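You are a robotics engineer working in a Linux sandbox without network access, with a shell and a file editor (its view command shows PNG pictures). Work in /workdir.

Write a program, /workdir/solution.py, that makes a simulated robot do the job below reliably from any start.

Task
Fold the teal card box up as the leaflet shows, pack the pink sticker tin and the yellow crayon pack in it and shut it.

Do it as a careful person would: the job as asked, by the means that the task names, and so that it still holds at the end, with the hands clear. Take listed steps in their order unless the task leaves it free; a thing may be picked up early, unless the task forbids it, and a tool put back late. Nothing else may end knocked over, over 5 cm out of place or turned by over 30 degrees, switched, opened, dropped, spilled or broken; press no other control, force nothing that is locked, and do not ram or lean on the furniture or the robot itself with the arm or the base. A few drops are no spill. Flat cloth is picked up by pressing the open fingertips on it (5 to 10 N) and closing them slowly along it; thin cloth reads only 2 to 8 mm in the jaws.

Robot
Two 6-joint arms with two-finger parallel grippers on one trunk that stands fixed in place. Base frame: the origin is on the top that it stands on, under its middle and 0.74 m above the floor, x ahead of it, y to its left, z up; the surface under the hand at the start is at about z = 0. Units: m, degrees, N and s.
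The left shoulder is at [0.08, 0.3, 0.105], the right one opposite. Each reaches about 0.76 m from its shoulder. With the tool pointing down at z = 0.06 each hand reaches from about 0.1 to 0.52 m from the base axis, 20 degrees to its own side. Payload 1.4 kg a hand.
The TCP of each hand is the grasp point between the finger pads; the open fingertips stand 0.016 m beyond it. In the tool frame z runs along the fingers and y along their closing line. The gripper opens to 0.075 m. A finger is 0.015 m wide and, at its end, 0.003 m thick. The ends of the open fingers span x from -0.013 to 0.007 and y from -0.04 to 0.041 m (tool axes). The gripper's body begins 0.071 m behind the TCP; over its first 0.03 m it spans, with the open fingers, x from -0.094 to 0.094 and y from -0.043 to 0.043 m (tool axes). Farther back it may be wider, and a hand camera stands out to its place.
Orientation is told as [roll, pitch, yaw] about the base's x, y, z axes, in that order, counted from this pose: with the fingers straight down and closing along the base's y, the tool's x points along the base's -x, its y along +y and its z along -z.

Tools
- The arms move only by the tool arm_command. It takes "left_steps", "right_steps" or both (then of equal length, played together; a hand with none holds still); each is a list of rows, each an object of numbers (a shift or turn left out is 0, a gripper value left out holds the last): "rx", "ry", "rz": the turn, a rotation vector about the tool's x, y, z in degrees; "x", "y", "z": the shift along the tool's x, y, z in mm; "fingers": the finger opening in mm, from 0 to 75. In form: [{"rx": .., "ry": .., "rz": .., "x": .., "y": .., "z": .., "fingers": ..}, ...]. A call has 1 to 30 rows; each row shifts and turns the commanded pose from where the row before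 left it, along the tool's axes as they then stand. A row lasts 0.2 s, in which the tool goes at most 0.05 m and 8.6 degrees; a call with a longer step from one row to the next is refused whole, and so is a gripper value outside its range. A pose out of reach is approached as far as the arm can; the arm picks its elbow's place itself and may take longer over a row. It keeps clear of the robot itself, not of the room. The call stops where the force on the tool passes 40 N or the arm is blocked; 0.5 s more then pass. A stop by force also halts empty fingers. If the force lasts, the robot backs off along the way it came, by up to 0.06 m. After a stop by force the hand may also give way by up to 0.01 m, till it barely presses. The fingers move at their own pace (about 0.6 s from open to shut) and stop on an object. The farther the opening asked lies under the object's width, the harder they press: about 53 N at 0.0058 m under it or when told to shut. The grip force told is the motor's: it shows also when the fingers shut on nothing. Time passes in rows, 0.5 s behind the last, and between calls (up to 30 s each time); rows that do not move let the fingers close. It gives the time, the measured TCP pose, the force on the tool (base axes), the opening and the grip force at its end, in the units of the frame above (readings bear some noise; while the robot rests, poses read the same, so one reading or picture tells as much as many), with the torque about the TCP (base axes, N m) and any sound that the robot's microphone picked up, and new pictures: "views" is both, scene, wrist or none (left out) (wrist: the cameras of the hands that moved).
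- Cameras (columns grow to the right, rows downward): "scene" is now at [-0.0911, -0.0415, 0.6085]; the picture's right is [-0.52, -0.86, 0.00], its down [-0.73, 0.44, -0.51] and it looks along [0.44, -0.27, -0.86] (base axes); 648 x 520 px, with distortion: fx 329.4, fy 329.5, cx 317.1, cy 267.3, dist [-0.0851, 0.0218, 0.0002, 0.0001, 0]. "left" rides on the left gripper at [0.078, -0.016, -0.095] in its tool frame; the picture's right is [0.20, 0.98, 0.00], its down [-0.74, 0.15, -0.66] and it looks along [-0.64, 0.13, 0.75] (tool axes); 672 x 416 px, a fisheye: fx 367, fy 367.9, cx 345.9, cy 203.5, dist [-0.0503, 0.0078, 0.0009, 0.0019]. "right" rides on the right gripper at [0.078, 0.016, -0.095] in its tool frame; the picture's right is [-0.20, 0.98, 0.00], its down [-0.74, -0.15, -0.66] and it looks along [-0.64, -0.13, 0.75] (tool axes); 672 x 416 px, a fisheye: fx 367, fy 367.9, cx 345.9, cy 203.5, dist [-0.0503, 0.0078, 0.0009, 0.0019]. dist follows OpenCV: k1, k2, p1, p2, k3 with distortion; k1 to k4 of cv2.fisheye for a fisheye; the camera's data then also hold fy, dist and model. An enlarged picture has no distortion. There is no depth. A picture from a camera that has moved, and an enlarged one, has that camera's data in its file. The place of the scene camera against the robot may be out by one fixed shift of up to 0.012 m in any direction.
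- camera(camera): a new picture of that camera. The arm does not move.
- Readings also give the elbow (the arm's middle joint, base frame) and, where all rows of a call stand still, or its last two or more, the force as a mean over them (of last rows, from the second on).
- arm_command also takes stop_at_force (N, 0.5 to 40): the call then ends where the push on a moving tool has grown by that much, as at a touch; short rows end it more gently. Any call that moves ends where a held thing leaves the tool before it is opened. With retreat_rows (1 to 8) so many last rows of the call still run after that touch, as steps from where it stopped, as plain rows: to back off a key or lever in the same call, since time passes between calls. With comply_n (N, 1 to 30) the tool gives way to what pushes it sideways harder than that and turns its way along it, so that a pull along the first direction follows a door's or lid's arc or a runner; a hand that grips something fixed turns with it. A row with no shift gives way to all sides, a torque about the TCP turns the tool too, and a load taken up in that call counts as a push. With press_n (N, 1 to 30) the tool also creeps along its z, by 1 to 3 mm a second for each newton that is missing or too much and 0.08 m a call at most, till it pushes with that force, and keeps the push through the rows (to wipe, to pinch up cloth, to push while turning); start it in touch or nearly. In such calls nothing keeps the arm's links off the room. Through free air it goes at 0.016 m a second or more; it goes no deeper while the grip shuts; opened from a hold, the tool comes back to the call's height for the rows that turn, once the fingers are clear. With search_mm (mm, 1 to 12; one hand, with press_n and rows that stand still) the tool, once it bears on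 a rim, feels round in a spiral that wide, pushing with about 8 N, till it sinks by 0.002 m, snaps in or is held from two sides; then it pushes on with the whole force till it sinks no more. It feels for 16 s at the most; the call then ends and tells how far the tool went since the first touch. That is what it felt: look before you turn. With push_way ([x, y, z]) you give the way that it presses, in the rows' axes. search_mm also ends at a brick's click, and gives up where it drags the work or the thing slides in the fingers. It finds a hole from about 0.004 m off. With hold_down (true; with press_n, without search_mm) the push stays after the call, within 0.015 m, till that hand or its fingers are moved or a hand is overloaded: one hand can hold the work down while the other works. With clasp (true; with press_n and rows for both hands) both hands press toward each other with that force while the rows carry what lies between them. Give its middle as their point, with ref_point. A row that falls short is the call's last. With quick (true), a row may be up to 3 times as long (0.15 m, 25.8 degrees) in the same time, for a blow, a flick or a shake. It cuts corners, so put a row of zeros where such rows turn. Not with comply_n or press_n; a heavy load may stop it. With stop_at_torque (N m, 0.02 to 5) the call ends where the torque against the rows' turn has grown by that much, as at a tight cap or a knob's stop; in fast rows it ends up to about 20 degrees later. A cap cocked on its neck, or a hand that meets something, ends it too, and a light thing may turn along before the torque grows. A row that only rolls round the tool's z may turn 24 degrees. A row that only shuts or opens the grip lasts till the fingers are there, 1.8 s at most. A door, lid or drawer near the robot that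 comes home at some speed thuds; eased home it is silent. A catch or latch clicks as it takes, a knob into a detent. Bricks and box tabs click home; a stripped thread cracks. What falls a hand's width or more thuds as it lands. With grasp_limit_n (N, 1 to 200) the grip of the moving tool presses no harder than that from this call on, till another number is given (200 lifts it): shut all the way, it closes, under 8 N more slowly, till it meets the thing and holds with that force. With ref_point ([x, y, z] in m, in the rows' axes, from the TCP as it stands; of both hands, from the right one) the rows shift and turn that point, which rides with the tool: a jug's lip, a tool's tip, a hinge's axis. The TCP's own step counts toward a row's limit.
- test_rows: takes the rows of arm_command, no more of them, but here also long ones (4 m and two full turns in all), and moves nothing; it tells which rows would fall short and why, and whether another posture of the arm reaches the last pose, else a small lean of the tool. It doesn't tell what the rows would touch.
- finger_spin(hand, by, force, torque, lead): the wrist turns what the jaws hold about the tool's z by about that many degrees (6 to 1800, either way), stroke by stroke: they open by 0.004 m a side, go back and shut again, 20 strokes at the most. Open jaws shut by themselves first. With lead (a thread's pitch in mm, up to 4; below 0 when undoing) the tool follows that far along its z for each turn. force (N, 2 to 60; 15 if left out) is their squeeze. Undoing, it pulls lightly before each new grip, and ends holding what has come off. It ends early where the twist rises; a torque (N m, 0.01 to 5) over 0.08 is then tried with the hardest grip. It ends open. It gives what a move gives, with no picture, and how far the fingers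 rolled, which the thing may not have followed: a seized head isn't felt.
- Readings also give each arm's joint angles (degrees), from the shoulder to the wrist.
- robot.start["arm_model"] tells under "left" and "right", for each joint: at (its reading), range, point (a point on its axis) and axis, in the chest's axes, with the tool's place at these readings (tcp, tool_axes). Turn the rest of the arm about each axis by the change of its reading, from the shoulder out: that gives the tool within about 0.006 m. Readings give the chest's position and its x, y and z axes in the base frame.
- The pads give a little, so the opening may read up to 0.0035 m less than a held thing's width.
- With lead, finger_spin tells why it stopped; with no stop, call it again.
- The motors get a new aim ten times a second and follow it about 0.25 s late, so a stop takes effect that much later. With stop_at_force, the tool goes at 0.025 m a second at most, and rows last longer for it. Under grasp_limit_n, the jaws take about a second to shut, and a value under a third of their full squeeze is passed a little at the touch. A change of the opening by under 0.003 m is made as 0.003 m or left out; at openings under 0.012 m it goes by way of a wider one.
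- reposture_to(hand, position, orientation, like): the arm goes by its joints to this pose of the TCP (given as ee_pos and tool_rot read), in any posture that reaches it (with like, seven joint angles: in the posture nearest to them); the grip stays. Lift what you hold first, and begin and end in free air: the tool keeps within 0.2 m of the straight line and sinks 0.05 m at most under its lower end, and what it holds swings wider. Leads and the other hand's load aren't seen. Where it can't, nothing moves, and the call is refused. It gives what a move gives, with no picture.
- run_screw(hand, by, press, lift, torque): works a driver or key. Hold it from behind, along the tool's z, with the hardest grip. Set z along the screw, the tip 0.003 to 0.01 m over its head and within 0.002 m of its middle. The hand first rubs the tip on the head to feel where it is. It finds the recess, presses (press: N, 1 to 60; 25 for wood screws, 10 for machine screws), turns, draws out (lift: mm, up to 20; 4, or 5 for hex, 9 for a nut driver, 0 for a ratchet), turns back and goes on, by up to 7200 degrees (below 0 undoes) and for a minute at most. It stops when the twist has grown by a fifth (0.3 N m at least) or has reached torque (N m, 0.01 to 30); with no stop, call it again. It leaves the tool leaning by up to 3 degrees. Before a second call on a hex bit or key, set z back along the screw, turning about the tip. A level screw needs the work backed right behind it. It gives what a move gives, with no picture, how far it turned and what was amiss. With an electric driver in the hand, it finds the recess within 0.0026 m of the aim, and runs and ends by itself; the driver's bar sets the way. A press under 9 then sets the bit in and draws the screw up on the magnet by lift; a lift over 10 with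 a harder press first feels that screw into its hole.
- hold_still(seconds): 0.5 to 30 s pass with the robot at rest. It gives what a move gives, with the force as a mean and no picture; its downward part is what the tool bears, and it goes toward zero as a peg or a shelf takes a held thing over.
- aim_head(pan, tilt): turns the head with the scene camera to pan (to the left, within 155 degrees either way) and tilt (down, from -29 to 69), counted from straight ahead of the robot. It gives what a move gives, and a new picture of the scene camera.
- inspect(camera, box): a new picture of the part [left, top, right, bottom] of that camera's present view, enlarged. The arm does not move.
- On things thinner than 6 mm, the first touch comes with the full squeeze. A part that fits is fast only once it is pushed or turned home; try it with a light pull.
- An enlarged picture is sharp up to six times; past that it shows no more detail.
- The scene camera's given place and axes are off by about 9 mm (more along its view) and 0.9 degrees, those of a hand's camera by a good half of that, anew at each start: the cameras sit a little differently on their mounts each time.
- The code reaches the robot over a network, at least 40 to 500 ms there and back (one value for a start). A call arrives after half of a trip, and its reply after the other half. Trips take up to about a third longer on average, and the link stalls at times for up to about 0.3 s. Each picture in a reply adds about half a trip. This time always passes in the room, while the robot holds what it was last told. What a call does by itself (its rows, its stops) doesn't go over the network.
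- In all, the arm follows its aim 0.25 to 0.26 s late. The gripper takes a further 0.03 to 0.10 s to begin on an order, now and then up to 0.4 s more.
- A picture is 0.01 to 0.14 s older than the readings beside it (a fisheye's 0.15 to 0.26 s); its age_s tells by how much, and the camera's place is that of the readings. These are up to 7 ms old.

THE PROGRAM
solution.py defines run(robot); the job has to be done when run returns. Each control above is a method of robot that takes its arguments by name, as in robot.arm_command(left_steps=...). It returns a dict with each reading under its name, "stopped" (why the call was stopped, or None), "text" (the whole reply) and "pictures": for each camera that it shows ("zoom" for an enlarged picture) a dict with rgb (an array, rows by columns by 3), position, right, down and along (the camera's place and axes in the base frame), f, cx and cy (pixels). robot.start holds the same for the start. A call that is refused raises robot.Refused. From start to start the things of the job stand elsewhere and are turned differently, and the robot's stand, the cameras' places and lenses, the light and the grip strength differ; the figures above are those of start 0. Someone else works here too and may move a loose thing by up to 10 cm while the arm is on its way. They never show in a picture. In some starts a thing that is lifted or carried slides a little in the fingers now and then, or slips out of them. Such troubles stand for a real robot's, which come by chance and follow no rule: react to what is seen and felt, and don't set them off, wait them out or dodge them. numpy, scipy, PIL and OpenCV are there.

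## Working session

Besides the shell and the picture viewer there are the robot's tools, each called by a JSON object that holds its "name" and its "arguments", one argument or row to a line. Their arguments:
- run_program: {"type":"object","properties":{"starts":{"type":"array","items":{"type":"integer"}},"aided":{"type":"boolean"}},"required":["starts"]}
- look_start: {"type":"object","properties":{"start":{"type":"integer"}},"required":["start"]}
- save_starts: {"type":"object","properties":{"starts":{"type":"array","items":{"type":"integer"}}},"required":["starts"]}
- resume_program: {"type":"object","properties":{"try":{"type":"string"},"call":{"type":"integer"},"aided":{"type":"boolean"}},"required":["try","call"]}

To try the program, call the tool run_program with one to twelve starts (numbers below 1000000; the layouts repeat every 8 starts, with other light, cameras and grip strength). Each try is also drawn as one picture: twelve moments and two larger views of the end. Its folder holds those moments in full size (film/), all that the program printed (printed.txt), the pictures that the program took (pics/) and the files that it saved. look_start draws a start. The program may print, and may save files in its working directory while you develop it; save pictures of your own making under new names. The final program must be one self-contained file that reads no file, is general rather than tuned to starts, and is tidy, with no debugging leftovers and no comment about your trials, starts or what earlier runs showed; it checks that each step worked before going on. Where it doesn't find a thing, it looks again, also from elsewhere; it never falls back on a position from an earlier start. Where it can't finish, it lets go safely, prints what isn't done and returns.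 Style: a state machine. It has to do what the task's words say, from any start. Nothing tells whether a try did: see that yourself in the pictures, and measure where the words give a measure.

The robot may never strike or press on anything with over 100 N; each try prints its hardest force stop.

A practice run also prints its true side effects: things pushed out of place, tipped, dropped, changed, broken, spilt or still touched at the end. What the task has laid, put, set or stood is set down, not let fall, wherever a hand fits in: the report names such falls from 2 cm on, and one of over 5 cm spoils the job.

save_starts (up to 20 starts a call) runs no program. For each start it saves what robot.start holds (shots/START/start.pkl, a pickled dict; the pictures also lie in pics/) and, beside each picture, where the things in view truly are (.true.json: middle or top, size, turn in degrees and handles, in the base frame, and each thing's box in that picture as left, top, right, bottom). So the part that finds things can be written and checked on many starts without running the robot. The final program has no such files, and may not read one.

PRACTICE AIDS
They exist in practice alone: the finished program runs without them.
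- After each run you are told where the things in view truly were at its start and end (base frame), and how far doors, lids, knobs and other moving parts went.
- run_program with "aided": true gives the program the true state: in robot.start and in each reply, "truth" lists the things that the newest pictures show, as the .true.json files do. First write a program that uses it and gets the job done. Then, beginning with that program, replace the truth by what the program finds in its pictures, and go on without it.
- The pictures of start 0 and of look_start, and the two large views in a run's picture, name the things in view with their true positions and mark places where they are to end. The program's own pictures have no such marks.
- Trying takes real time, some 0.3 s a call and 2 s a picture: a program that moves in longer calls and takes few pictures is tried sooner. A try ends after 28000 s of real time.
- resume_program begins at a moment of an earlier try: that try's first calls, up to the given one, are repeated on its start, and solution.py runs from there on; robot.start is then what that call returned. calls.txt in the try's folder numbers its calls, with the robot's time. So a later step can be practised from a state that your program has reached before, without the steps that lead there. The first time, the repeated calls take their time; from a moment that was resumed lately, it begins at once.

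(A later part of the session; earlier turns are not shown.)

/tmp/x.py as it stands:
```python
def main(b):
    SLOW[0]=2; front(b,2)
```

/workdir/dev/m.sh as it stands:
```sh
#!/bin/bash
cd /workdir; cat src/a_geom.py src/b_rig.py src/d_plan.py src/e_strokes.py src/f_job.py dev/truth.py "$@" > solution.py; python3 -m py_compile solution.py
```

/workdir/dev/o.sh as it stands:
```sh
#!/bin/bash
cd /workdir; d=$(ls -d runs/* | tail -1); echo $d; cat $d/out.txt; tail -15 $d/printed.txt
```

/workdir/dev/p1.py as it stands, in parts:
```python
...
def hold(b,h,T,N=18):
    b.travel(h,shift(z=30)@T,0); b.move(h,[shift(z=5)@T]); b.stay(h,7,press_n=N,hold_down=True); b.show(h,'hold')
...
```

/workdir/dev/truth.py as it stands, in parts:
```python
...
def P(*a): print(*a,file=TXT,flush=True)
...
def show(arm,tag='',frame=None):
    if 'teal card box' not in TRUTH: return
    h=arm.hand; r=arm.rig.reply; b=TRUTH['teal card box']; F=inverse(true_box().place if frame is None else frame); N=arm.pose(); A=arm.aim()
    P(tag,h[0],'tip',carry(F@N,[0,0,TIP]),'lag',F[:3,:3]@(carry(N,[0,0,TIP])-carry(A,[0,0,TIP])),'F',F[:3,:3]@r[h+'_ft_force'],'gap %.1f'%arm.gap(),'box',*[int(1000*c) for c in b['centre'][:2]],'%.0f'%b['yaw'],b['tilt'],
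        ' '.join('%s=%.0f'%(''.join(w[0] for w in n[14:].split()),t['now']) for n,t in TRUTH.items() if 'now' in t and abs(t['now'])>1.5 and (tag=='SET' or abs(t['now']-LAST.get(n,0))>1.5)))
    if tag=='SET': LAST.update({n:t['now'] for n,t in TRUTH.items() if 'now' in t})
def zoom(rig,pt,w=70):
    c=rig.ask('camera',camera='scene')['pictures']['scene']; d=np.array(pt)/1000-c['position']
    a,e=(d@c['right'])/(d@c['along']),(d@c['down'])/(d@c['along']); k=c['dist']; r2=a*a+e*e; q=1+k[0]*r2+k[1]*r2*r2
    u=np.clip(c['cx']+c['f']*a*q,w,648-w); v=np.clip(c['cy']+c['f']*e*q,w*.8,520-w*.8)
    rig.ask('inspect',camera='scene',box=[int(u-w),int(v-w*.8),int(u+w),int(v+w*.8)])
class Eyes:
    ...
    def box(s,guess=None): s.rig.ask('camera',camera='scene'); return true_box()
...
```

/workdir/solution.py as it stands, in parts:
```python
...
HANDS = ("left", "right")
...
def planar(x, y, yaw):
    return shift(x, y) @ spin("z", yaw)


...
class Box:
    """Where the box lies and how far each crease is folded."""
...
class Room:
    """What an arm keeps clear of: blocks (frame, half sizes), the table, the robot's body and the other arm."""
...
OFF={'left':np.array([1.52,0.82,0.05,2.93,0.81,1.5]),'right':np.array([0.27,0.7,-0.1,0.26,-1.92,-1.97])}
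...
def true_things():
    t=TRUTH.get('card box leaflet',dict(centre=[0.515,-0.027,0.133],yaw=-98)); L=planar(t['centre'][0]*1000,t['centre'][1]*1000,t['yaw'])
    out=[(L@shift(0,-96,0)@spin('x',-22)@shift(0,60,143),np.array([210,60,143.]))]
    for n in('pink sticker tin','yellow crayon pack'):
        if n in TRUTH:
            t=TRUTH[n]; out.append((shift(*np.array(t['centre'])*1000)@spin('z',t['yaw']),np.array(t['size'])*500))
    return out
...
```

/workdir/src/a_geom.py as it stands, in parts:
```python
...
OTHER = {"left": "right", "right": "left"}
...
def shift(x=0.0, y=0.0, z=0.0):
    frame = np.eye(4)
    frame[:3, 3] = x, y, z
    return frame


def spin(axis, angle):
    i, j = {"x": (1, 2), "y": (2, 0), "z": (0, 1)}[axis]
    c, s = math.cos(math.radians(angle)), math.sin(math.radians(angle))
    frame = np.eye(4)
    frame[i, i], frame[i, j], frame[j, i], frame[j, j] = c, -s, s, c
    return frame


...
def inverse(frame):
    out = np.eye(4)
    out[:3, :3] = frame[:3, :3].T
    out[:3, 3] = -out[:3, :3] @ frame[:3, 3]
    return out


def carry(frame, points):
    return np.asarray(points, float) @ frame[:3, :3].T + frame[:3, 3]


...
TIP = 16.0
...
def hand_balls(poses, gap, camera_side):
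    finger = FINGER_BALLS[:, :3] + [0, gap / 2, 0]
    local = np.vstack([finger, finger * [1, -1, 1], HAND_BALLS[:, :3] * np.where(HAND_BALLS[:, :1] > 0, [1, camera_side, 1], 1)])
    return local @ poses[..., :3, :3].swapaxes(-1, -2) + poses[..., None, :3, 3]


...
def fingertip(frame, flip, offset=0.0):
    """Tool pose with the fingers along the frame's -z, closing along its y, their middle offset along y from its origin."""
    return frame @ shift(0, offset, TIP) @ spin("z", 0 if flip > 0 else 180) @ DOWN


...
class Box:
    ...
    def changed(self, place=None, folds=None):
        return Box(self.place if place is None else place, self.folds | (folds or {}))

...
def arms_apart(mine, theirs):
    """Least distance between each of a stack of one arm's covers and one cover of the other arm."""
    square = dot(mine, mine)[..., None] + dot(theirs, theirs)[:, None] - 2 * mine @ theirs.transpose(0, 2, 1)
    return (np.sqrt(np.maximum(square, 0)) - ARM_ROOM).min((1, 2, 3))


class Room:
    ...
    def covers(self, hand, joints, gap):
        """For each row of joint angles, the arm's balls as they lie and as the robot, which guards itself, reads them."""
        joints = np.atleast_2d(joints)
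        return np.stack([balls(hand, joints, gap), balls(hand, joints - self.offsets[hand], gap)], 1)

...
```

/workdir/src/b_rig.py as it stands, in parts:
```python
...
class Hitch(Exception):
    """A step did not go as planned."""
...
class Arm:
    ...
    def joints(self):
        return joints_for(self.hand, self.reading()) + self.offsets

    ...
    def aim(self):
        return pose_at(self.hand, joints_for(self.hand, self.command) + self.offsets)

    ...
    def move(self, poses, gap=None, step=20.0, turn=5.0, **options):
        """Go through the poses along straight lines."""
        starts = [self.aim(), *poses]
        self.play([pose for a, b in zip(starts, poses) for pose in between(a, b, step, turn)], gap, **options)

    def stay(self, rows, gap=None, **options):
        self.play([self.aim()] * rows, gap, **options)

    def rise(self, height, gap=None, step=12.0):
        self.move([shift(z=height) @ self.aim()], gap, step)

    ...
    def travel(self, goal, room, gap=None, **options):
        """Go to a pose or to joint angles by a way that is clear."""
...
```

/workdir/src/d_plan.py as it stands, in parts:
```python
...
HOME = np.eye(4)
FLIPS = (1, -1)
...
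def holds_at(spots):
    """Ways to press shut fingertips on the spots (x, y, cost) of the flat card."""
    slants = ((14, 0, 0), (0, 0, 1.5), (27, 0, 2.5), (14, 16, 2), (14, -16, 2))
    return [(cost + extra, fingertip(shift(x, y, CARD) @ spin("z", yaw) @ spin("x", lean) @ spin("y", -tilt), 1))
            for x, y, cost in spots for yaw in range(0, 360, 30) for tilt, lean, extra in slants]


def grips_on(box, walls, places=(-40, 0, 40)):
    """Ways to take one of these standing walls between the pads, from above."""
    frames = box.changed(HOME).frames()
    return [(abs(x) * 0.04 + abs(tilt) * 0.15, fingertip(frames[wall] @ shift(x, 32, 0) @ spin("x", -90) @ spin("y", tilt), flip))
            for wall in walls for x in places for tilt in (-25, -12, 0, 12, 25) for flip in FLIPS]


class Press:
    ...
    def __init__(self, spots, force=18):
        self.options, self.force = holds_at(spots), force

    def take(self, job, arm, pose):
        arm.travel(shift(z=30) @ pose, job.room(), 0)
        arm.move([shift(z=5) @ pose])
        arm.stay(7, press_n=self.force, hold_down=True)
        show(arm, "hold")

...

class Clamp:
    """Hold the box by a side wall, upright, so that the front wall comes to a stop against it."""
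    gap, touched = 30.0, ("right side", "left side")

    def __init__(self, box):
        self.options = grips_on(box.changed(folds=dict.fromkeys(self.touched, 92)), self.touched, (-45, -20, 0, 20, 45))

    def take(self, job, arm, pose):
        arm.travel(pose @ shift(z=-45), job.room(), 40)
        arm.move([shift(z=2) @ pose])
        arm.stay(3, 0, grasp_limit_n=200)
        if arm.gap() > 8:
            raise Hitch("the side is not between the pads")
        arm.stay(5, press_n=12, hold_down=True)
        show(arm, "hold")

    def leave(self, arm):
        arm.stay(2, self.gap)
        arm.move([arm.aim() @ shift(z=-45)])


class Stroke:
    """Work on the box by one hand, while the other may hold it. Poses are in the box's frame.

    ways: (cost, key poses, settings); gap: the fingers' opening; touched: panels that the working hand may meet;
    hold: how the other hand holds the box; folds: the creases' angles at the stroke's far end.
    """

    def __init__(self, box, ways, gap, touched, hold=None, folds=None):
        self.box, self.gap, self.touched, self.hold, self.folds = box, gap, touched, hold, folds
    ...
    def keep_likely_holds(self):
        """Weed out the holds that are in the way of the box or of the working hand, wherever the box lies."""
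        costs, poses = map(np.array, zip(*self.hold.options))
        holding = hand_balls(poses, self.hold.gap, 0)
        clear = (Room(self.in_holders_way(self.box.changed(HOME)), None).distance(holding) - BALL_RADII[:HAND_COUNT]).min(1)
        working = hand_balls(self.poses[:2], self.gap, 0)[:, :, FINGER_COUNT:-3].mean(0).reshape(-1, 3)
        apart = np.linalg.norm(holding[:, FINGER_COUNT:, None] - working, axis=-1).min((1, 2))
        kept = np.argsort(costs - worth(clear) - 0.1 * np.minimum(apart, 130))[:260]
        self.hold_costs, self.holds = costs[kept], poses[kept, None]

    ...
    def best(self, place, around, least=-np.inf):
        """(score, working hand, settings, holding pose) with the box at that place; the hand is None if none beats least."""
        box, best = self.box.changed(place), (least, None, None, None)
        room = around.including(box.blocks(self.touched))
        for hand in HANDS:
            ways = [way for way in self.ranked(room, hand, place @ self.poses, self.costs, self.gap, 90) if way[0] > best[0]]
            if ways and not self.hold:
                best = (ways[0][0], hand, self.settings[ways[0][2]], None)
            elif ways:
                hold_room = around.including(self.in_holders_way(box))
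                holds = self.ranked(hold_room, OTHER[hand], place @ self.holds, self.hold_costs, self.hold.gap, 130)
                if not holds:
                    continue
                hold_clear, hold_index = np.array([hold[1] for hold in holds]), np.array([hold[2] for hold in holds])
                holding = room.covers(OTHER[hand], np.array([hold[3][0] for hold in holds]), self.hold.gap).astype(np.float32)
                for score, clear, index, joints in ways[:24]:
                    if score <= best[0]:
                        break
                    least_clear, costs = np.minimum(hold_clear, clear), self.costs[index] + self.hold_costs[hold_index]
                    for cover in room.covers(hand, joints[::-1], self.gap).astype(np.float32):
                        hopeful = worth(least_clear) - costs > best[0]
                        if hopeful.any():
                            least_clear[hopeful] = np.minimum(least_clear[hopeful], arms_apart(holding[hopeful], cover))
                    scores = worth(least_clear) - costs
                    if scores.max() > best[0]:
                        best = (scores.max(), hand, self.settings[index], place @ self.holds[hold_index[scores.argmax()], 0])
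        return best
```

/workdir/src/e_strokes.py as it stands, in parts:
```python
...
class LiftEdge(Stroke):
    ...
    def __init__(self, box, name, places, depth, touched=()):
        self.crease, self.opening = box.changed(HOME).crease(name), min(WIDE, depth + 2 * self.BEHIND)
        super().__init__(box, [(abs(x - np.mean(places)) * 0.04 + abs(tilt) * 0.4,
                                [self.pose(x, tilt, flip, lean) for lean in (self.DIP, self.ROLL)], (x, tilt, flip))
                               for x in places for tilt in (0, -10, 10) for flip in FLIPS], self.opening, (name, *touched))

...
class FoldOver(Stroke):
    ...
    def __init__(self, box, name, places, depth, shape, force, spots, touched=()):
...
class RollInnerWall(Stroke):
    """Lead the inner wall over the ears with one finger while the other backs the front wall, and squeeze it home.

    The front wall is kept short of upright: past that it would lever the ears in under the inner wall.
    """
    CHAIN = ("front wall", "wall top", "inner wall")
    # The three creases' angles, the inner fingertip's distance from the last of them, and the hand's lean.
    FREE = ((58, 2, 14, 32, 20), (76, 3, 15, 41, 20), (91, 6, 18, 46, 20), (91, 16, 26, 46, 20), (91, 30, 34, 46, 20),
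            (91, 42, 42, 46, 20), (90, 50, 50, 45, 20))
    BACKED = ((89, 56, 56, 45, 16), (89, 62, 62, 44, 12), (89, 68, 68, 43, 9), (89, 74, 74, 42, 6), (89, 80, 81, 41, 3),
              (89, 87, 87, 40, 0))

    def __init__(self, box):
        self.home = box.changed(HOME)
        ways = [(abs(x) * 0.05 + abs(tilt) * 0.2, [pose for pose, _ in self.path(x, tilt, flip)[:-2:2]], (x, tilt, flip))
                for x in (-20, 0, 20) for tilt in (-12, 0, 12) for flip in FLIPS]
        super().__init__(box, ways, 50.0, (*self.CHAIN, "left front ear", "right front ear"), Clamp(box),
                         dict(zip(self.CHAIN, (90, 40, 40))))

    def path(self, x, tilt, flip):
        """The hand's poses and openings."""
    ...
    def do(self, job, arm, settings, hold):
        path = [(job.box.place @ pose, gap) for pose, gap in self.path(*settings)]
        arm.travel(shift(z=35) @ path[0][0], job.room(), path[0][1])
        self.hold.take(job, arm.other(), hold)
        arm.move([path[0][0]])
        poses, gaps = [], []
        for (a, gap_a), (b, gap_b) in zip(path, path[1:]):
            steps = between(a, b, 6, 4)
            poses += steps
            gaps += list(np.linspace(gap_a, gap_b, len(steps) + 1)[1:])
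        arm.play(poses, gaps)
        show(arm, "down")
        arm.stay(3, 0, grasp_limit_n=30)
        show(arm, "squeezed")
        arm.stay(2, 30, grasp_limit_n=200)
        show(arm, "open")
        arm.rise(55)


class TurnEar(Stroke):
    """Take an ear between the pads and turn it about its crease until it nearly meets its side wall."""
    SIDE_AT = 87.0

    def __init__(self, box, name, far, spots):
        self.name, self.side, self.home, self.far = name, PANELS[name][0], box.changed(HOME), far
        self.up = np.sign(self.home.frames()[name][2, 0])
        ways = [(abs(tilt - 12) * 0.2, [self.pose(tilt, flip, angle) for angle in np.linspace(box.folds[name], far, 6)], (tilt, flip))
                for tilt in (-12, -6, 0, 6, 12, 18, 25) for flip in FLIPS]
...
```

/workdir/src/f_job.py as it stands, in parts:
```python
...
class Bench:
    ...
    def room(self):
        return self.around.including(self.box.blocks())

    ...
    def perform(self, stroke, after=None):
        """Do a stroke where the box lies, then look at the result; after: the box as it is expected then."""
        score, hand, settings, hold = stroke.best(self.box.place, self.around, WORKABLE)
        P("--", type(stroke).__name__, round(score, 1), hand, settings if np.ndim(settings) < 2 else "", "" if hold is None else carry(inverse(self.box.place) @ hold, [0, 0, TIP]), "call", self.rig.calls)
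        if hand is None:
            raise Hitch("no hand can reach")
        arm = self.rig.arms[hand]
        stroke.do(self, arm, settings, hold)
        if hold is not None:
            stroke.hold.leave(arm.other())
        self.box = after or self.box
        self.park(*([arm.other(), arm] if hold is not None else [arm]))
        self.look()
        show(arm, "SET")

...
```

```bash
cd /workdir; dev/o.sh | cut -c1-190 | grep -v '^  *[~^]*$' | tail -n +20 | head -60
```

```text
  .22 r tip [-24.9 -86.   79.8] lag [-0.4 -5.6 -0.8] F [-0.8 -2.4  4.3] gap 74.8 box 288 80 -8 0 iw=30 wt=21 rs=91 fw=90 lfe=93 rfe=91
  .24 r tip [-25.4 -79.9  73. ] lag [-0.8 -6.1 -0.3] F [ 1.2 -2.9  3.2] gap 74.8 box 288 80 -8 0 iw=30 wt=32 rs=91 fw=90 lfe=94 rfe=91
  .26 r tip [-25.5 -75.3  63.1] lag [-0.8 -6.   0.6] F [ 0.3 -3.3  3.9] gap 74.8 box 288 80 -8 0 iw=33 wt=43 rs=91 fw=90 lfe=96 rfe=92
  .28 r tip [-25.5 -72.2  54.4] lag [-0.7 -4.7  1.4] F [-0.1 -2.8  4.4] gap 74.8 box 288 80 -8 0 iw=49 wt=40 rs=91 fw=90 lfe=96 rfe=92
  .30 r tip [-25.  -67.9  47.1] lag [-0.3  0.2  2.4] F [-0.4 -4.7  4.4] gap 74.8 box 288 80 -8 0 iw=61 wt=37 rs=91 fw=91 lfe=95 rfe=92
  .32 r tip [-25.3 -58.6  45.1] lag [-0.4  1.4  3.5] F [-1.6 -4.7  6. ] gap 51.3 box 288 80 -8 0 iw=72 wt=35 rs=91 fw=90 lfe=94 rfe=90
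stopped in row 2 (right hand): the held thing left the tool; the commanded pose is now the measured one
  .34 r tip [-25.4 -62.   41.2] lag [0. 0. 0.] F [-0.3 -0.6  2.1] gap 45.6 box 288 81 -8 0 iw=86 wt=32 rs=91 fw=90 lfe=93 rfe=90
  .36 r tip [-25.2 -68.2  33.7] lag [-0.6  1.5  8.3] F [-1.  -4.5 20.5] gap 33.0 box 288 81 -8 0 ls=84 iw=107 wt=29 rs=91 fw=89 lfe=90 rfe=90
  .38 r tip [-25.7 -74.2  30.2] lag [-1.3  4.3  9.7] F [ 0.6 -2.1 26.1] gap 23.1 box 288 81 -8 0 ls=85 iw=116 wt=35 rs=92 fw=90 lfe=90 rfe=90
down r tip [-25.7 -74.2  30.2] lag [-1.3  4.3  9.7] F [ 0.6 -2.1 26.1] gap 23.1 box 288 81 -8 0 ls=85 iw=116 wt=35 rs=92 fw=90 lfe=90 rfe=90
  .0 r tip [-25.  -76.5  28.8] lag [-0.6  1.9  8.3] F [ 0.3 -2.2 20.2] gap 17.7 box 288 81 -8 0 ls=86 iw=116 wt=46 rs=92 fw=90 lfe=90 rfe=90
  .2 r tip [-24.4 -80.1  26.4] lag [ 0.1 -1.7  6. ] F [-2.4 -1.9 15.9] gap 8.8 box 288 81 -8 0 ls=87 iw=123 wt=56 rs=92 fw=90 lfe=90 rfe=90
squeezed r tip [-24.4 -80.1  26.4] lag [ 0.1 -1.7  6. ] F [-2.4 -1.9 15.9] gap 8.8 box 288 81 -8 0 ls=87 iw=123 wt=56 rs=92 fw=90 lfe=90 rfe=90
open r tip [-23.8 -73.7  21.8] lag [0.6 4.8 1.3] F [0.7 1.8 2.4] gap 29.6 box 288 81 -8 0 ls=88 iw=112 wt=44 rs=92 fw=89 lfe=90 rfe=90
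  .0 r tip [-23.4 -72.3  40.4] lag [ 1.2  5.1 -2.1] F [ 0.8  0.4 -1.2] gap 29.9 box 288 80 -8 0 ls=88 iw=104 wt=37 rs=91 fw=87 lfe=89 rfe=90
  .2 r tip [-23.3 -78.7  63.7] lag [ 1.3 -1.3 -0.7] F [ 1.  -0.7 -0.8] gap 29.6 box 288 80 -8 0 ls=85 iw=80 wt=28 rs=91 fw=79 lfe=88 rfe=89
  .4 r tip [-23.5 -78.9  74.4] lag [ 1.1 -1.4 -1. ] F [-0.5 -1.5 -0.8] gap 29.6 box 288 80 -8 0 ls=84 iw=74 wt=27 rs=91 fw=65 lfe=86 rfe=89
  .0 l tip [80.3 19.2 59.7] lag [-2.7 -1.5 -7.3] F [-0.8  0.8 -1. ] gap 30.3 box 288 80 -8 0 ls=84 iw=74 wt=27 rs=81 fw=65 lfe=86 rfe=84
  .2 l tip [79.6 19.5 74.7] lag [-2.9 -1.2 -7.2] F [ 0.5  0.7 -1. ] gap 30.3 box 288 80 -8 0 ls=84 iw=74 wt=27 rs=81 fw=65 lfe=86 rfe=84
SET r tip [  11.5 -488.5  239.6] lag [ 1.3 -0.8  1.1] F [0.4 0.3 0.8] gap 29.6 box 290 81 -7 0 lbe=82 rbe=84 ls=84 iw=66 wt=25 rs=81 fw=52 lfe=83 rfe=84
```

```bash
cd /workdir; python3 - <<'E'
s=open('src/e_strokes.py').read()
a=s.index('    FREE = ((58'); b=s.index('    def __init__(self, box):\n        self.home = box.changed(HOME)\n        ways = [(abs(x) * 0.05')
s=s[:a]+'''    FREE = ((58, 2, 14, 32, 20), (76, 3, 15, 41, 20), (91, 6, 18, 46, 20), (92, 14, 27, 46, 20), (93, 32, 31, 46, 20),
            (93, 42, 42, 46, 20), (91, 38, 60, 45, 20))
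    BACKED = ((89, 35, 74, 44, 16), (89, 32, 90, 43, 11), (89, 30, 106, 42, 6), (89, 40, 116, 41, 2), (89, 56, 121, 40, 0))

'''+s[b:]
s=s.replace('''        arm.stay(3, 0, grasp_limit_n=30)
        show(arm, "squeezed")
''','''        arm.stay(3, 0, grasp_limit_n=14)
        show(arm, "squeezed")
        for i in range(4):
            arm.stay(4, press_n=28)
            show(arm, "pressed")
        zoom(arm.rig, job.box.place[:3, 3])
''')
open('src/e_strokes.py','w').write(s)
E
dev/m.sh /tmp/x.py
```

```text
(no output)
```

{"name": "resume_program", "arguments": {
  "try": "031_start6",
  "call": 292,
  "aided": true
}}

```text
start 6: the program ran to its end; ended at 670 s after 52 calls; force stops 0; side effects: none; picture: runs/037_start6/film.png
truly, at the start (base frame, m): teal card box middle [0.214, -0.122, 0.002], turned 1.0 degrees; pink sticker tin middle [0.169, -0.439, 0.009], turned 30.0 degrees; teal card box inside top [0.214, -0.12, 0.003], turned 1.0 degrees; yellow crayon pack middle [0.328, -0.404, 0.008], turned 32.0 degrees; teal card box right lid wing middle [0.321, 0.099, 0.002], turned to 0.0 degrees (shut 90.0, open 0.0); teal card box lid flap middle [0.211, 0.196, 0.002], turned to 0.0 degrees (shut 90.0, open 0.0); teal card box lid middle [0.212, 0.095, 0.002], turned to 0.0 degrees (shut 90.0, open 0.0); teal card box right back ear middle [0.334, -0.013, 0.002], turned to 0.0 degrees (shut 90.0, open 0.0); card box leaflet middle [0.515, -0.027, 0.133], turned -98.0 degrees; teal card box left lid wing middle [0.102, 0.097, 0.002], turned to 0.0 degrees (shut 90.0, open 0.0); teal card box back wall middle [0.213, -0.011, 0.002], turned to -0.0 degrees (shut 90.0, open 0.0); teal card box inner wall middle [0.216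, -0.297, 0.002], turned to -0.0 degrees (shut 90.0, open 0.0); teal card box wall top middle [0.216, -0.265, 0.002], turned to -0.0 degrees (shut 90.0, open 0.0); teal card box left front ear middle [0.095, -0.231, 0.002], turned to -0.0 degrees (shut 90.0, open 0.0); teal card box right side middle [0.335, -0.12, 0.002], turned to -0.0 degrees (shut 90.0, open 0.0); teal card box front wall middle [0.215, -0.232, 0.002], turned to -0.0 degrees (shut 90.0, open 0.0)
truly, at the end (base frame, m): teal card box middle [0.317, 0.057, 0.002], turned -4.0 degrees; pink sticker tin middle [0.169, -0.439, 0.009], turned 30.0 degrees; teal card box inside top [0.317, 0.059, 0.003], turned -4.0 degrees; yellow crayon pack middle [0.328, -0.404, 0.008], turned 32.0 degrees; teal card box lid flap middle [0.339, 0.373, 0.002], turned to 0.5 degrees (shut 90.0, open 0.0); teal card box left lid wing middle [0.223, 0.284, 0.002], turned to 0.2 degrees (shut 90.0, open 0.0); teal card box lid middle [0.332, 0.273, 0.002], turned to -0.0 degrees (shut 90.0, open 0.0); teal card box left back ear middle [0.257, 0.144, 0.033], turned to 81.2 degrees (shut 90.0, open 0.0); teal card box right lid wing middle [0.442, 0.268, 0.002], turned to 0.3 degrees (shut 90.0, open 0.0); teal card box back wall middle [0.325, 0.167, 0.002], turned to 0.0 degrees (shut 90.0, open 0.0); teal card box right back ear middle [0.39, 0.133, 0.035], turned to 84.0 degrees (shut 90.0, open 0.0); teal card box left side middle [0.223, 0.064, 0.031], turned to 84.2 degrees (shut 90.0, open 0.0); teal card box wall top middle [0.309, -0.061, 0.051], turned to 32.9 degrees (shut 90.0, open 0.0); teal card box inner wall middle [0.31, -0.035, 0.066], turned to 70.1 degrees (shut 90.0, open 0.0); teal card box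 front wall middle [0.31, -0.043, 0.024], turned to 51.7 degrees (shut 90.0, open 0.0); teal card box left front ear middle [0.246, -0.02, 0.033], turned to 82.8 degrees (shut 90.0, open 0.0)
truly, parts that move: teal card box right lid wing turns from 90 (shut) to 0 (open) degrees: 0 at the start, 0 to 0.3 on the way, 0.3 at the end; teal card box lid flap turns from 90 (shut) to 0 (open) degrees: 0 at the start, 0 to 0.5 on the way, 0.5 at the end; teal card box lid turns from 90 (shut) to 0 (open) degrees: 0 at the start, -0.1 to 0 on the way, -0 at the end; teal card box right back ear turns from 90 (shut) to 0 (open) degrees: 0 at the start, 0 to 84 on the way, 84 at the end; teal card box left lid wing turns from 90 (shut) to 0 (open) degrees: 0 at the start, 0 to 0.2 on the way, 0.2 at the end; teal card box back wall turns from 90 (shut) to 0 (open) degrees: -0 at the start, -0 to 0.1 on the way, 0 at the end; teal card box inner wall turns from 90 (shut) to 0 (open) degrees: -0 at the start, -0 to 122.4 on the way, 70.1 at the end; teal card box wall top turns from 90 (shut) to 0 (open) degrees: -0 at the start, -0 to 60.4 on the way, 32.9 at the end
```

```bash
cd /workdir; dev/o.sh | cut -c1-190 | grep -v '^  *[~^]*$' | tail -n +20 | head -60
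```

```text
  .22 r tip [-23.6 -84.8  78.9] lag [-0.2 -5.4 -1.2] F [-0.4 -3.3  3.3] gap 74.8 box 287 81 -8 0 ls=80 iw=30 wt=23 rs=91 fw=90 lfe=93 rfe=90
  .24 r tip [-24.3 -78.6  70.2] lag [-0.7 -6.9 -2.1] F [-1.6 -5.5  0.9] gap 74.8 box 287 81 -8 0 ls=80 iw=30 wt=36 rs=91 fw=90 lfe=95 rfe=90
  .26 r tip [-24.4 -75.7  63.9] lag [-0.8 -7.1  0.1] F [ 1.  -3.6  4.8] gap 74.8 box 287 81 -8 0 iw=32 wt=43 rs=91 fw=90 lfe=96 rfe=90
  .28 r tip [-24.  -70.3  56.1] lag [-0.3 -4.8  0.8] F [-0.9 -3.2  3.3] gap 74.8 box 287 81 -8 0 iw=47 wt=40 rs=91 fw=90 lfe=96 rfe=91
  .30 r tip [-23.8 -68.8  49.1] lag [-0.1 -0.1  2.7] F [-0.7 -2.2  5.4] gap 74.8 box 287 81 -8 0 iw=60 wt=36 rs=91 fw=90 lfe=95 rfe=92
  .32 r tip [-24.3 -60.2  49.2] lag [-0.6  1.7  3.1] F [-0.4 -4.7  3.9] gap 49.3 box 287 81 -8 0 iw=66 wt=37 rs=91 fw=90 lfe=94 rfe=90
  .34 r tip [-24.2 -62.8  45.4] lag [-0.4  1.6  5.1] F [ 1.7 -2.3  7.8] gap 43.2 box 287 81 -8 0 iw=80 wt=33 rs=91 fw=90 lfe=93 rfe=90
stopped in row 2 (right hand): the held thing left the tool; the commanded pose is now the measured one
  .36 r tip [-24.3 -66.6  40.8] lag [0. 0. 0.] F [ 0.3 -0.4  1.4] gap 35.4 box 287 81 -8 0 ls=83 iw=101 wt=28 rs=91 fw=90 lfe=90 rfe=90
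  .38 r tip [-24.8 -71.6  37.1] lag [-1.2  1.8  9.2] F [-0.5 -3.6 20.8] gap 25.8 box 287 81 -8 0 ls=84 iw=111 wt=32 rs=91 fw=89 lfe=90 rfe=90
  .40 r tip [-25.1 -75.9  34.7] lag [-1.7  4.1 11.1] F [ 1.2 -1.8 25.3] gap 18.7 box 287 81 -8 0 ls=85 iw=117 wt=37 rs=91 fw=90 lfe=90 rfe=90
down r tip [-25.1 -75.9  34.7] lag [-1.7  4.1 11.1] F [ 1.2 -1.8 25.3] gap 18.7 box 287 81 -8 0 ls=85 iw=117 wt=37 rs=91 fw=90 lfe=90 rfe=90
  .0 r tip [-24.4 -76.1  33.1] lag [-1.   3.9  9.5] F [-0.1 -1.4 19.1] gap 18.0 box 287 81 -8 0 ls=86 iw=115 wt=45 rs=91 fw=90 lfe=90 rfe=90
  .2 r tip [-24.  -78.9  26.9] lag [-0.6  1.1  3.3] F [-0.2  0.1  9.6] gap 10.2 box 287 81 -8 0 ls=87 iw=122 wt=54 rs=91 fw=90 lfe=90 rfe=90
squeezed r tip [-24.  -78.9  26.9] lag [-0.6  1.1  3.3] F [-0.2  0.1  9.6] gap 10.2 box 287 81 -8 0 ls=87 iw=122 wt=54 rs=91 fw=90 lfe=90 rfe=90
pressed r tip [-23.9 -80.3  14.9] lag [-0.4 -0.2  0. ] F [ 0.6 -0.7 14.8] gap 9.2 box 287 81 -8 0 ls=88 iw=121 wt=59 rs=91 fw=90 lfe=90 rfe=90
pressed r tip [-23.8 -80.5   5. ] lag [-0.2 -0.3  0. ] F [-1.  -0.9 18.7] gap 9.2 box 287 81 -8 0 ls=88 iw=120 wt=60 rs=91 fw=90 lfe=90 rfe=90
pressed r tip [-24.4 -81.   -0.5] lag [-0.9 -0.8  0. ] F [-1.1 -2.3 25.1] gap 9.2 box 287 81 -8 0 ls=88 iw=119 wt=60 rs=91 fw=90 lfe=90 rfe=90
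pressed r tip [-24.7 -82.7  -2.1] lag [-1.1 -2.5  0. ] F [-0.3 -2.4 26.6] gap 9.2 box 287 81 -8 0 ls=88 iw=119 wt=60 rs=91 fw=90 lfe=90 rfe=90
open r tip [-25.6 -90.6  -3.1] lag [ -2.  -10.4  -1. ] F [-0.  -4.1 27.6] gap 29.6 box 287 81 -8 0 ls=88 iw=119 wt=60 rs=91 fw=90 lfe=90 rfe=90
  .0 r tip [-23.8 -75.9   8.3] lag [  1.3   2.8 -11.6] F [-2.1 -1.7  0.8] gap 30.3 box 287 80 -7 0 ls=88 iw=112 wt=51 rs=91 fw=89 lfe=90 rfe=90
  .2 r tip [-22.5 -71.8  29.8] lag [  2.6   7.  -12.1] F [ 1.   3.  -0.5] gap 30.3 box 287 80 -7 0 ls=88 iw=103 wt=46 rs=91 fw=88 lfe=89 rfe=90
  .4 r tip [-22.7 -73.1  40.6] lag [  2.3   5.7 -12.3] F [1.  1.6 0.5] gap 30.3 box 287 80 -7 0 ls=88 iw=97 wt=43 rs=91 fw=87 lfe=89 rfe=90
  .0 l tip [82.3 19.6 57.6] lag [-1.8 -1.8 -8.5] F [-0.7  0.5 -0.4] gap 30.3 box 287 78 -7 0 ls=88 iw=97 wt=43 rs=88 fw=87 lfe=89 rfe=90
  .2 l tip [82.1 19.6 72.4] lag [-1.5 -1.8 -8.7] F [-2.9  1.4 -0.3] gap 30.3 box 287 78 -7 0 ls=88 iw=97 wt=43 rs=88 fw=87 lfe=89 rfe=90
SET r tip [ -42.5 -466.7  238.9] lag [ 1.4 -1.2  0.4] F [-0.6  0.2  0.4] gap 30.3 box 317 57 -4 0 lbe=81 rbe=84 ls=84 iw=70 wt=33 rs=88 fw=52 lfe=83 rfe=90
```

```bash
cd /workdir; python3 - <<'E'
s=open('src/d_plan.py').read()
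s=s.replace("self.options, self.force = holds_at(spots), force","self.options, self.force = [(cost, [pose]) for cost, pose in holds_at(spots)], force")
s=s.replace('''    def take(self, job, arm, pose):
        arm.travel(shift(z=30) @ pose, job.room(), 0)
        arm.move([shift(z=5) @ pose])
''','''    def take(self, job, arm, poses):
        arm.travel(shift(z=30) @ poses[0], job.room(), 0)
        arm.move([shift(z=5) @ poses[0]])
''')
a=s.index('class Clamp'); b=s.index('class Stroke')
s=s[:a]+'''class Clamp:
    """Hold the box by a side wall, upright, so that the front wall comes to a stop against it; later press on the wall's top."""
    gap, touched = 30.0, ("right side", "left side", "right front ear", "left front ear")

    def __init__(self, box):
        self.options = []
        for cost, grip in grips_on(box.changed(folds=dict.fromkeys(self.touched, 92)), self.touched[:2], (-45, -20, 0, 20, 45)):
            side = np.sign(grip[0, 3])
            self.options += [(cost + lean * 0.1, [grip, fingertip(shift(side * 74, -77, 63) @ spin("y", side * lean) @ spin("z", 90), flip)])
                             for lean in (6, 18) for flip in FLIPS if flip * grip[1, 0] < 0]

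    def take(self, job, arm, poses):
        arm.travel(poses[0] @ shift(z=-45), job.room(), 40)
        arm.move([shift(z=2) @ poses[0]])
        arm.stay(3, 0, grasp_limit_n=200)
        if arm.gap() > 8:
            raise Hitch("the side is not between the pads")
        arm.stay(5, press_n=12, hold_down=True)
        show(arm, "hold")

    def release(self, arm):
        arm.stay(2, self.gap)
        arm.move([arm.aim() @ shift(z=-50)])

    def leave(self, arm):
        arm.rise(35, step=8)


'''+s[b:]
s=s.replace("holding = hand_balls(poses, self.hold.gap, 0)","holding = hand_balls(poses[:, 0], self.hold.gap, 0)").replace("costs[kept], poses[kept, None]","costs[kept], poses[kept]")
s=s.replace('''                holding = room.covers(OTHER[hand], np.array([hold[3][0] for hold in holds]), self.hold.gap).astype(np.float32)
''','''                holding = [room.covers(OTHER[hand], stage, self.hold.gap).astype(np.float32)
                           for stage in np.array([hold[3] for hold in holds]).swapaxes(0, 1)]
''')
s=s.replace('''                    for cover in room.covers(hand, joints[::-1], self.gap).astype(np.float32):
''','''                    working = room.covers(hand, joints[::-1], self.gap).astype(np.float32)
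                    for stage, cover in [(stage, working[0]) for stage in holding[1:]] + [(holding[0], cover) for cover in working]:
''').replace("arms_apart(holding[hopeful], cover)","arms_apart(stage[hopeful], cover)").replace("self.holds[hold_index[scores.argmax()], 0])","self.holds[hold_index[scores.argmax()]])")
open('src/d_plan.py','w').write(s)
s=open('src/f_job.py').read()
s=s.replace("carry(inverse(self.box.place) @ hold, [0, 0, TIP])","carry(inverse(self.box.place) @ hold[0], [0, 0, TIP])")
open('src/f_job.py','w').write(s)
s=open('src/e_strokes.py').read()
s=s.replace('''[pose for pose, _ in self.path(x, tilt, flip)[:-2:2]], (x, tilt, flip))
                for x in (-20, 0, 20) for tilt in (-12, 0, 12) for flip in FLIPS]''','''[pose for pose, _ in self.path(x, tilt, flip)[::3]], (x, tilt, flip))
                for x in (-45, -20, 0, 20, 45) for tilt in (-24, -12, 0, 12, 24) for flip in FLIPS]''')
a=s.index('        arm.stay(3, 0, grasp_limit_n=14)'); b=s.index('class TurnEar')
s=s[:a]+'''        arm.stay(3, 0, grasp_limit_n=14)
        show(arm, "squeezed")
        arm.stay(2, 0, grasp_limit_n=8)
        other = arm.other()
        self.hold.release(other)
        job.box = job.box.changed(folds=dict.fromkeys(self.CHAIN, 90))
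        other.travel(shift(z=22) @ hold[1], job.room(), 0)
        other.move([shift(z=5) @ hold[1]])
        for force in 10, 16, 22, 28:
            other.stay(6, press_n=force)
            show(other, "pressed")
            P(arm.rig.reply["text"][:0], [(k, v) for k, v in arm.rig.reply.items() if k not in arm.rig.robot.start and k != "truth"])
        other.rise(20)
        arm.stay(2, 30, grasp_limit_n=200)
        show(arm, "open")
        arm.move([arm.aim() @ shift(z=-60)])


'''+s[b:]
open('src/e_strokes.py','w').write(s)
E
sed -i 's/SLOW\[0\]=2; //' /tmp/x.py; dev/m.sh /tmp/x.py
```

```text
(no output)
```

{"name": "resume_program", "arguments": {
  "try": "031_start6",
  "call": 292,
  "aided": true
}}

```text
start 6: the program ran to its end; ended at 639 s after 11 calls; force stops 0; side effects: none; picture: runs/038_start6/film.png
truly, at the start (base frame, m): teal card box middle [0.214, -0.122, 0.002], turned 1.0 degrees; pink sticker tin middle [0.169, -0.439, 0.009], turned 30.0 degrees; teal card box inside top [0.214, -0.12, 0.003], turned 1.0 degrees; yellow crayon pack middle [0.328, -0.404, 0.008], turned 32.0 degrees; teal card box right lid wing middle [0.321, 0.099, 0.002], turned to 0.0 degrees (shut 90.0, open 0.0); teal card box lid flap middle [0.211, 0.196, 0.002], turned to 0.0 degrees (shut 90.0, open 0.0); teal card box lid middle [0.212, 0.095, 0.002], turned to 0.0 degrees (shut 90.0, open 0.0); teal card box right back ear middle [0.334, -0.013, 0.002], turned to 0.0 degrees (shut 90.0, open 0.0); card box leaflet middle [0.515, -0.027, 0.133], turned -98.0 degrees; teal card box left lid wing middle [0.102, 0.097, 0.002], turned to 0.0 degrees (shut 90.0, open 0.0); teal card box back wall middle [0.213, -0.011, 0.002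], turned to -0.0 degrees (shut 90.0, open 0.0); teal card box inner wall middle [0.216, -0.297, 0.002], turned to -0.0 degrees (shut 90.0, open 0.0); teal card box wall top middle [0.216, -0.265, 0.002], turned to -0.0 degrees (shut 90.0, open 0.0); teal card box left front ear middle [0.095, -0.231, 0.002], turned to -0.0 degrees (shut 90.0, open 0.0); teal card box right side middle [0.335, -0.12, 0.002], turned to -0.0 degrees (shut 90.0, open 0.0); teal card box front wall middle [0.215, -0.232, 0.002], turned to -0.0 degrees (shut 90.0, open 0.0)
truly, at the end (base frame, m): teal card box middle [0.289, 0.195, 0.002], turned -7.0 degrees; pink sticker tin middle [0.169, -0.439, 0.009], turned 30.0 degrees; teal card box inside top [0.289, 0.197, 0.003], turned -7.0 degrees; yellow crayon pack middle [0.328, -0.404, 0.008], turned 32.0 degrees; teal card box left back ear middle [0.233, 0.285, 0.034], turned to 81.6 degrees (shut 90.0, open 0.0); teal card box left lid wing middle [0.207, 0.427, 0.002], turned to 0.2 degrees (shut 90.0, open 0.0); teal card box lid middle [0.315, 0.41, 0.002], turned to 0.0 degrees (shut 90.0, open 0.0); teal card box back wall middle [0.303, 0.305, 0.002], turned to -0.0 degrees (shut 90.0, open 0.0); teal card box right back ear middle [0.368, 0.268, 0.036], turned to 84.0 degrees (shut 90.0, open 0.0); teal card box left side middle [0.194, 0.207, 0.03], turned to 81.7 degrees (shut 90.0, open 0.0); teal card box lid flap middle [0.327, 0.51, 0.002], turned to 0.0 degrees (shut 90.0, open 0.0); teal card box right lid wing middle [0.424, 0.4, 0.002], turned to 0.3 degrees (shut 90.0, open 0.0); teal card box right side middle [0.386, 0.184, 0.03], turned to 77.6 degrees (shut 90.0, open 0.0); teal card box left front ear middle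 [0.213, 0.122, 0.034], turned to 81.9 degrees (shut 90.0, open 0.0); teal card box right front ear middle [0.348, 0.105, 0.036], turned to 81.6 degrees (shut 90.0, open 0.0); teal card box front wall middle [0.277, 0.094, 0.023], turned to 46.7 degrees (shut 90.0, open 0.0)
truly, parts that move: teal card box right lid wing turns from 90 (shut) to 0 (open) degrees: 0 at the start, 0 to 0.3 on the way, 0.3 at the end; teal card box lid flap turns from 90 (shut) to 0 (open) degrees: 0 at the start, 0 to 0 on the way, 0 at the end; teal card box lid turns from 90 (shut) to 0 (open) degrees: 0 at the start, -0.1 to 0 on the way, 0 at the end; teal card box right back ear turns from 90 (shut) to 0 (open) degrees: 0 at the start, 0 to 84 on the way, 84 at the end; teal card box left lid wing turns from 90 (shut) to 0 (open) degrees: 0 at the start, 0 to 0.2 on the way, 0.2 at the end; teal card box back wall turns from 90 (shut) to 0 (open) degrees: -0 at the start, -0 to 0.7 on the way, -0 at the end; teal card box inner wall turns from 90 (shut) to 0 (open) degrees: -0 at the start, -0 to 12.3 on the way, 12.2 at the end; teal card box wall top turns from 90 (shut) to 0 (open) degrees: -0 at the start, -0 to 1.4 on the way, 1.3 at the end
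```

```bash
cd /workdir; dev/o.sh | cut -c1-220 | grep -v '^  *[~^]*$' | head -60
```

```text
runs/038_start6
SET l tip [-80.5 317.4 239.1] lag [0. 0. 0.] F [ 0.3  0.2 -0.8] gap 0.0 box 282 80 -7 0 lbe=82 rbe=84 ls=82 iw=12 rs=78 fw=48
MOVE to [282. 200.  -7.] -54.13998955509502
-- Carry 17.5 left   call 1
gripped l tip [92.   0.4 34.1] lag [-2.9 -0.2  1.2] F [0.9 0.  2.8] gap 2.4 box 285 79 -7 0 rfe=82 lfe=82
SET l tip [-72.2 199.8 238.4] lag [ 1.3 -2.1 -0.1] F [-0.2  0.1  1.3] gap 36.4 box 289 195 -7 0 lbe=82 rbe=84 ls=82 iw=12 rs=78 fw=47 rfe=82 lfe=82
-- RollInnerWall -12.0 None None  call 11
Traceback (most recent call last):
  File "solution.py", line 981, in run
    try: main(begin(robot))
  File "solution.py", line 1018, in main
    front(b,2)
  File "solution.py", line 1002, in front
    b.perform(RollInnerWall(b.box),b.box.changed(folds={'front wall':90,'wall top':90,'inner wall':90}))
  File "solution.py", line 868, in perform
    raise Hitch("no hand can reach")
<run_path>.Hitch: no hand can reach
```

```bash
cd /workdir; python3 - <<'E'
s=open('src/d_plan.py').read()
s=s.replace("shift(side * 74, -77, 63)","shift(side * 74, -77, 83)")
open('src/d_plan.py','w').write(s)
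s=open('src/e_strokes.py').read()
s=s.replace("other.travel(shift(z=22) @ hold[1], job.room(), 0)","other.travel(hold[1], job.room(), 0)").replace("other.move([shift(z=5) @ hold[1]])","other.move([shift(z=-15) @ hold[1]])")
open('src/e_strokes.py','w').write(s)
E
dev/m.sh /tmp/x.py
cat > dev/off.py <<'E'
import sys,os; sys.path.insert(0,'/workdir'); os.chdir('/tmp')
from solution import *
import solution
OFFS={h:OFF[h] for h in HANDS}
AROUND=Room(true_things(),OFFS)
BARE=Room([],OFFS)
STAND={'right side':80,'left side':82,'right front ear':82,'left front ear':82,'right back ear':82,'left back ear':82}
def scan(stroke,around=BARE,xs=(180,220,260,300,340),ys=(-160,-80,0,80,160),yaws=(-45,-20,0,20,45)):
    for yaw in yaws:
        print('yaw',yaw,' | '.join(' '.join('%4.0f'%max(-99,stroke.best(planar(x,y,yaw),around,-99)[0]) for y in ys) for x in xs))
E
cat > /tmp/t.py <<'E'
import sys; sys.path.insert(0,'/workdir/dev')
from off import *
box=Box(planar(282,80,-7),STAND|{'front wall':48,'inner wall':12})
s=RollInnerWall(box); t=time.time(); r=s.best(box.place,AROUND); print(r[:3],time.time()-t); print(inverse(box.place)@r[3])
scan(s)
E
python3 /tmp/t.py
```

```text
(np.float64(-12.828703663301201), 'right', (45, 12, 1)) 0.029576539993286133
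[[[ -0.    1.   -0.  -89.8]
  [  1.   -0.   -0.2  48.3]
  [ -0.2  -0.   -1.   49.1]
  [  0.    0.    0.    1. ]]

 [[  0.    1.    0.3 -78.9]
  [  1.   -0.   -0.  -77. ]
  [  0.    0.3  -1.   98.2]
  [  0.    0.    0.    1. ]]]
yaw -45  -99  -99  -99  -99  -99 |  -99  -99  -99    4   -5 |  -99  -99  -42    7    7 |  -99   -9    1    7    7 |   -9   -9    0   -1   -9
yaw -20  -99  -99  -40  -99  -87 |  -99  -99  -13   -7  -41 |  -99  -80  -13  -15    1 |  -99  -90  -73    1    1 |  -99  -90  -13  -75    1
yaw 0  -99  -99  -69  -60  -61 |  -99  -99  -81  -17    5 |  -99  -99  -89  -56    5 |  -99  -99  -99  -89    4 |  -99  -99  -99  -99    1
yaw 20  -99  -99  -99   -0    2 |  -99  -99  -99    5    5 |  -99  -99  -99  -32    5 |  -99  -99  -99  -99    3 |  -99  -99  -99  -99  -99
yaw 45  -99  -99    4    4  -67 |  -99  -99    3    5    4 |  -99  -99  -99    5    5 |  -99  -99  -99  -99    5 |  -99  -99  -99  -99  -99
```

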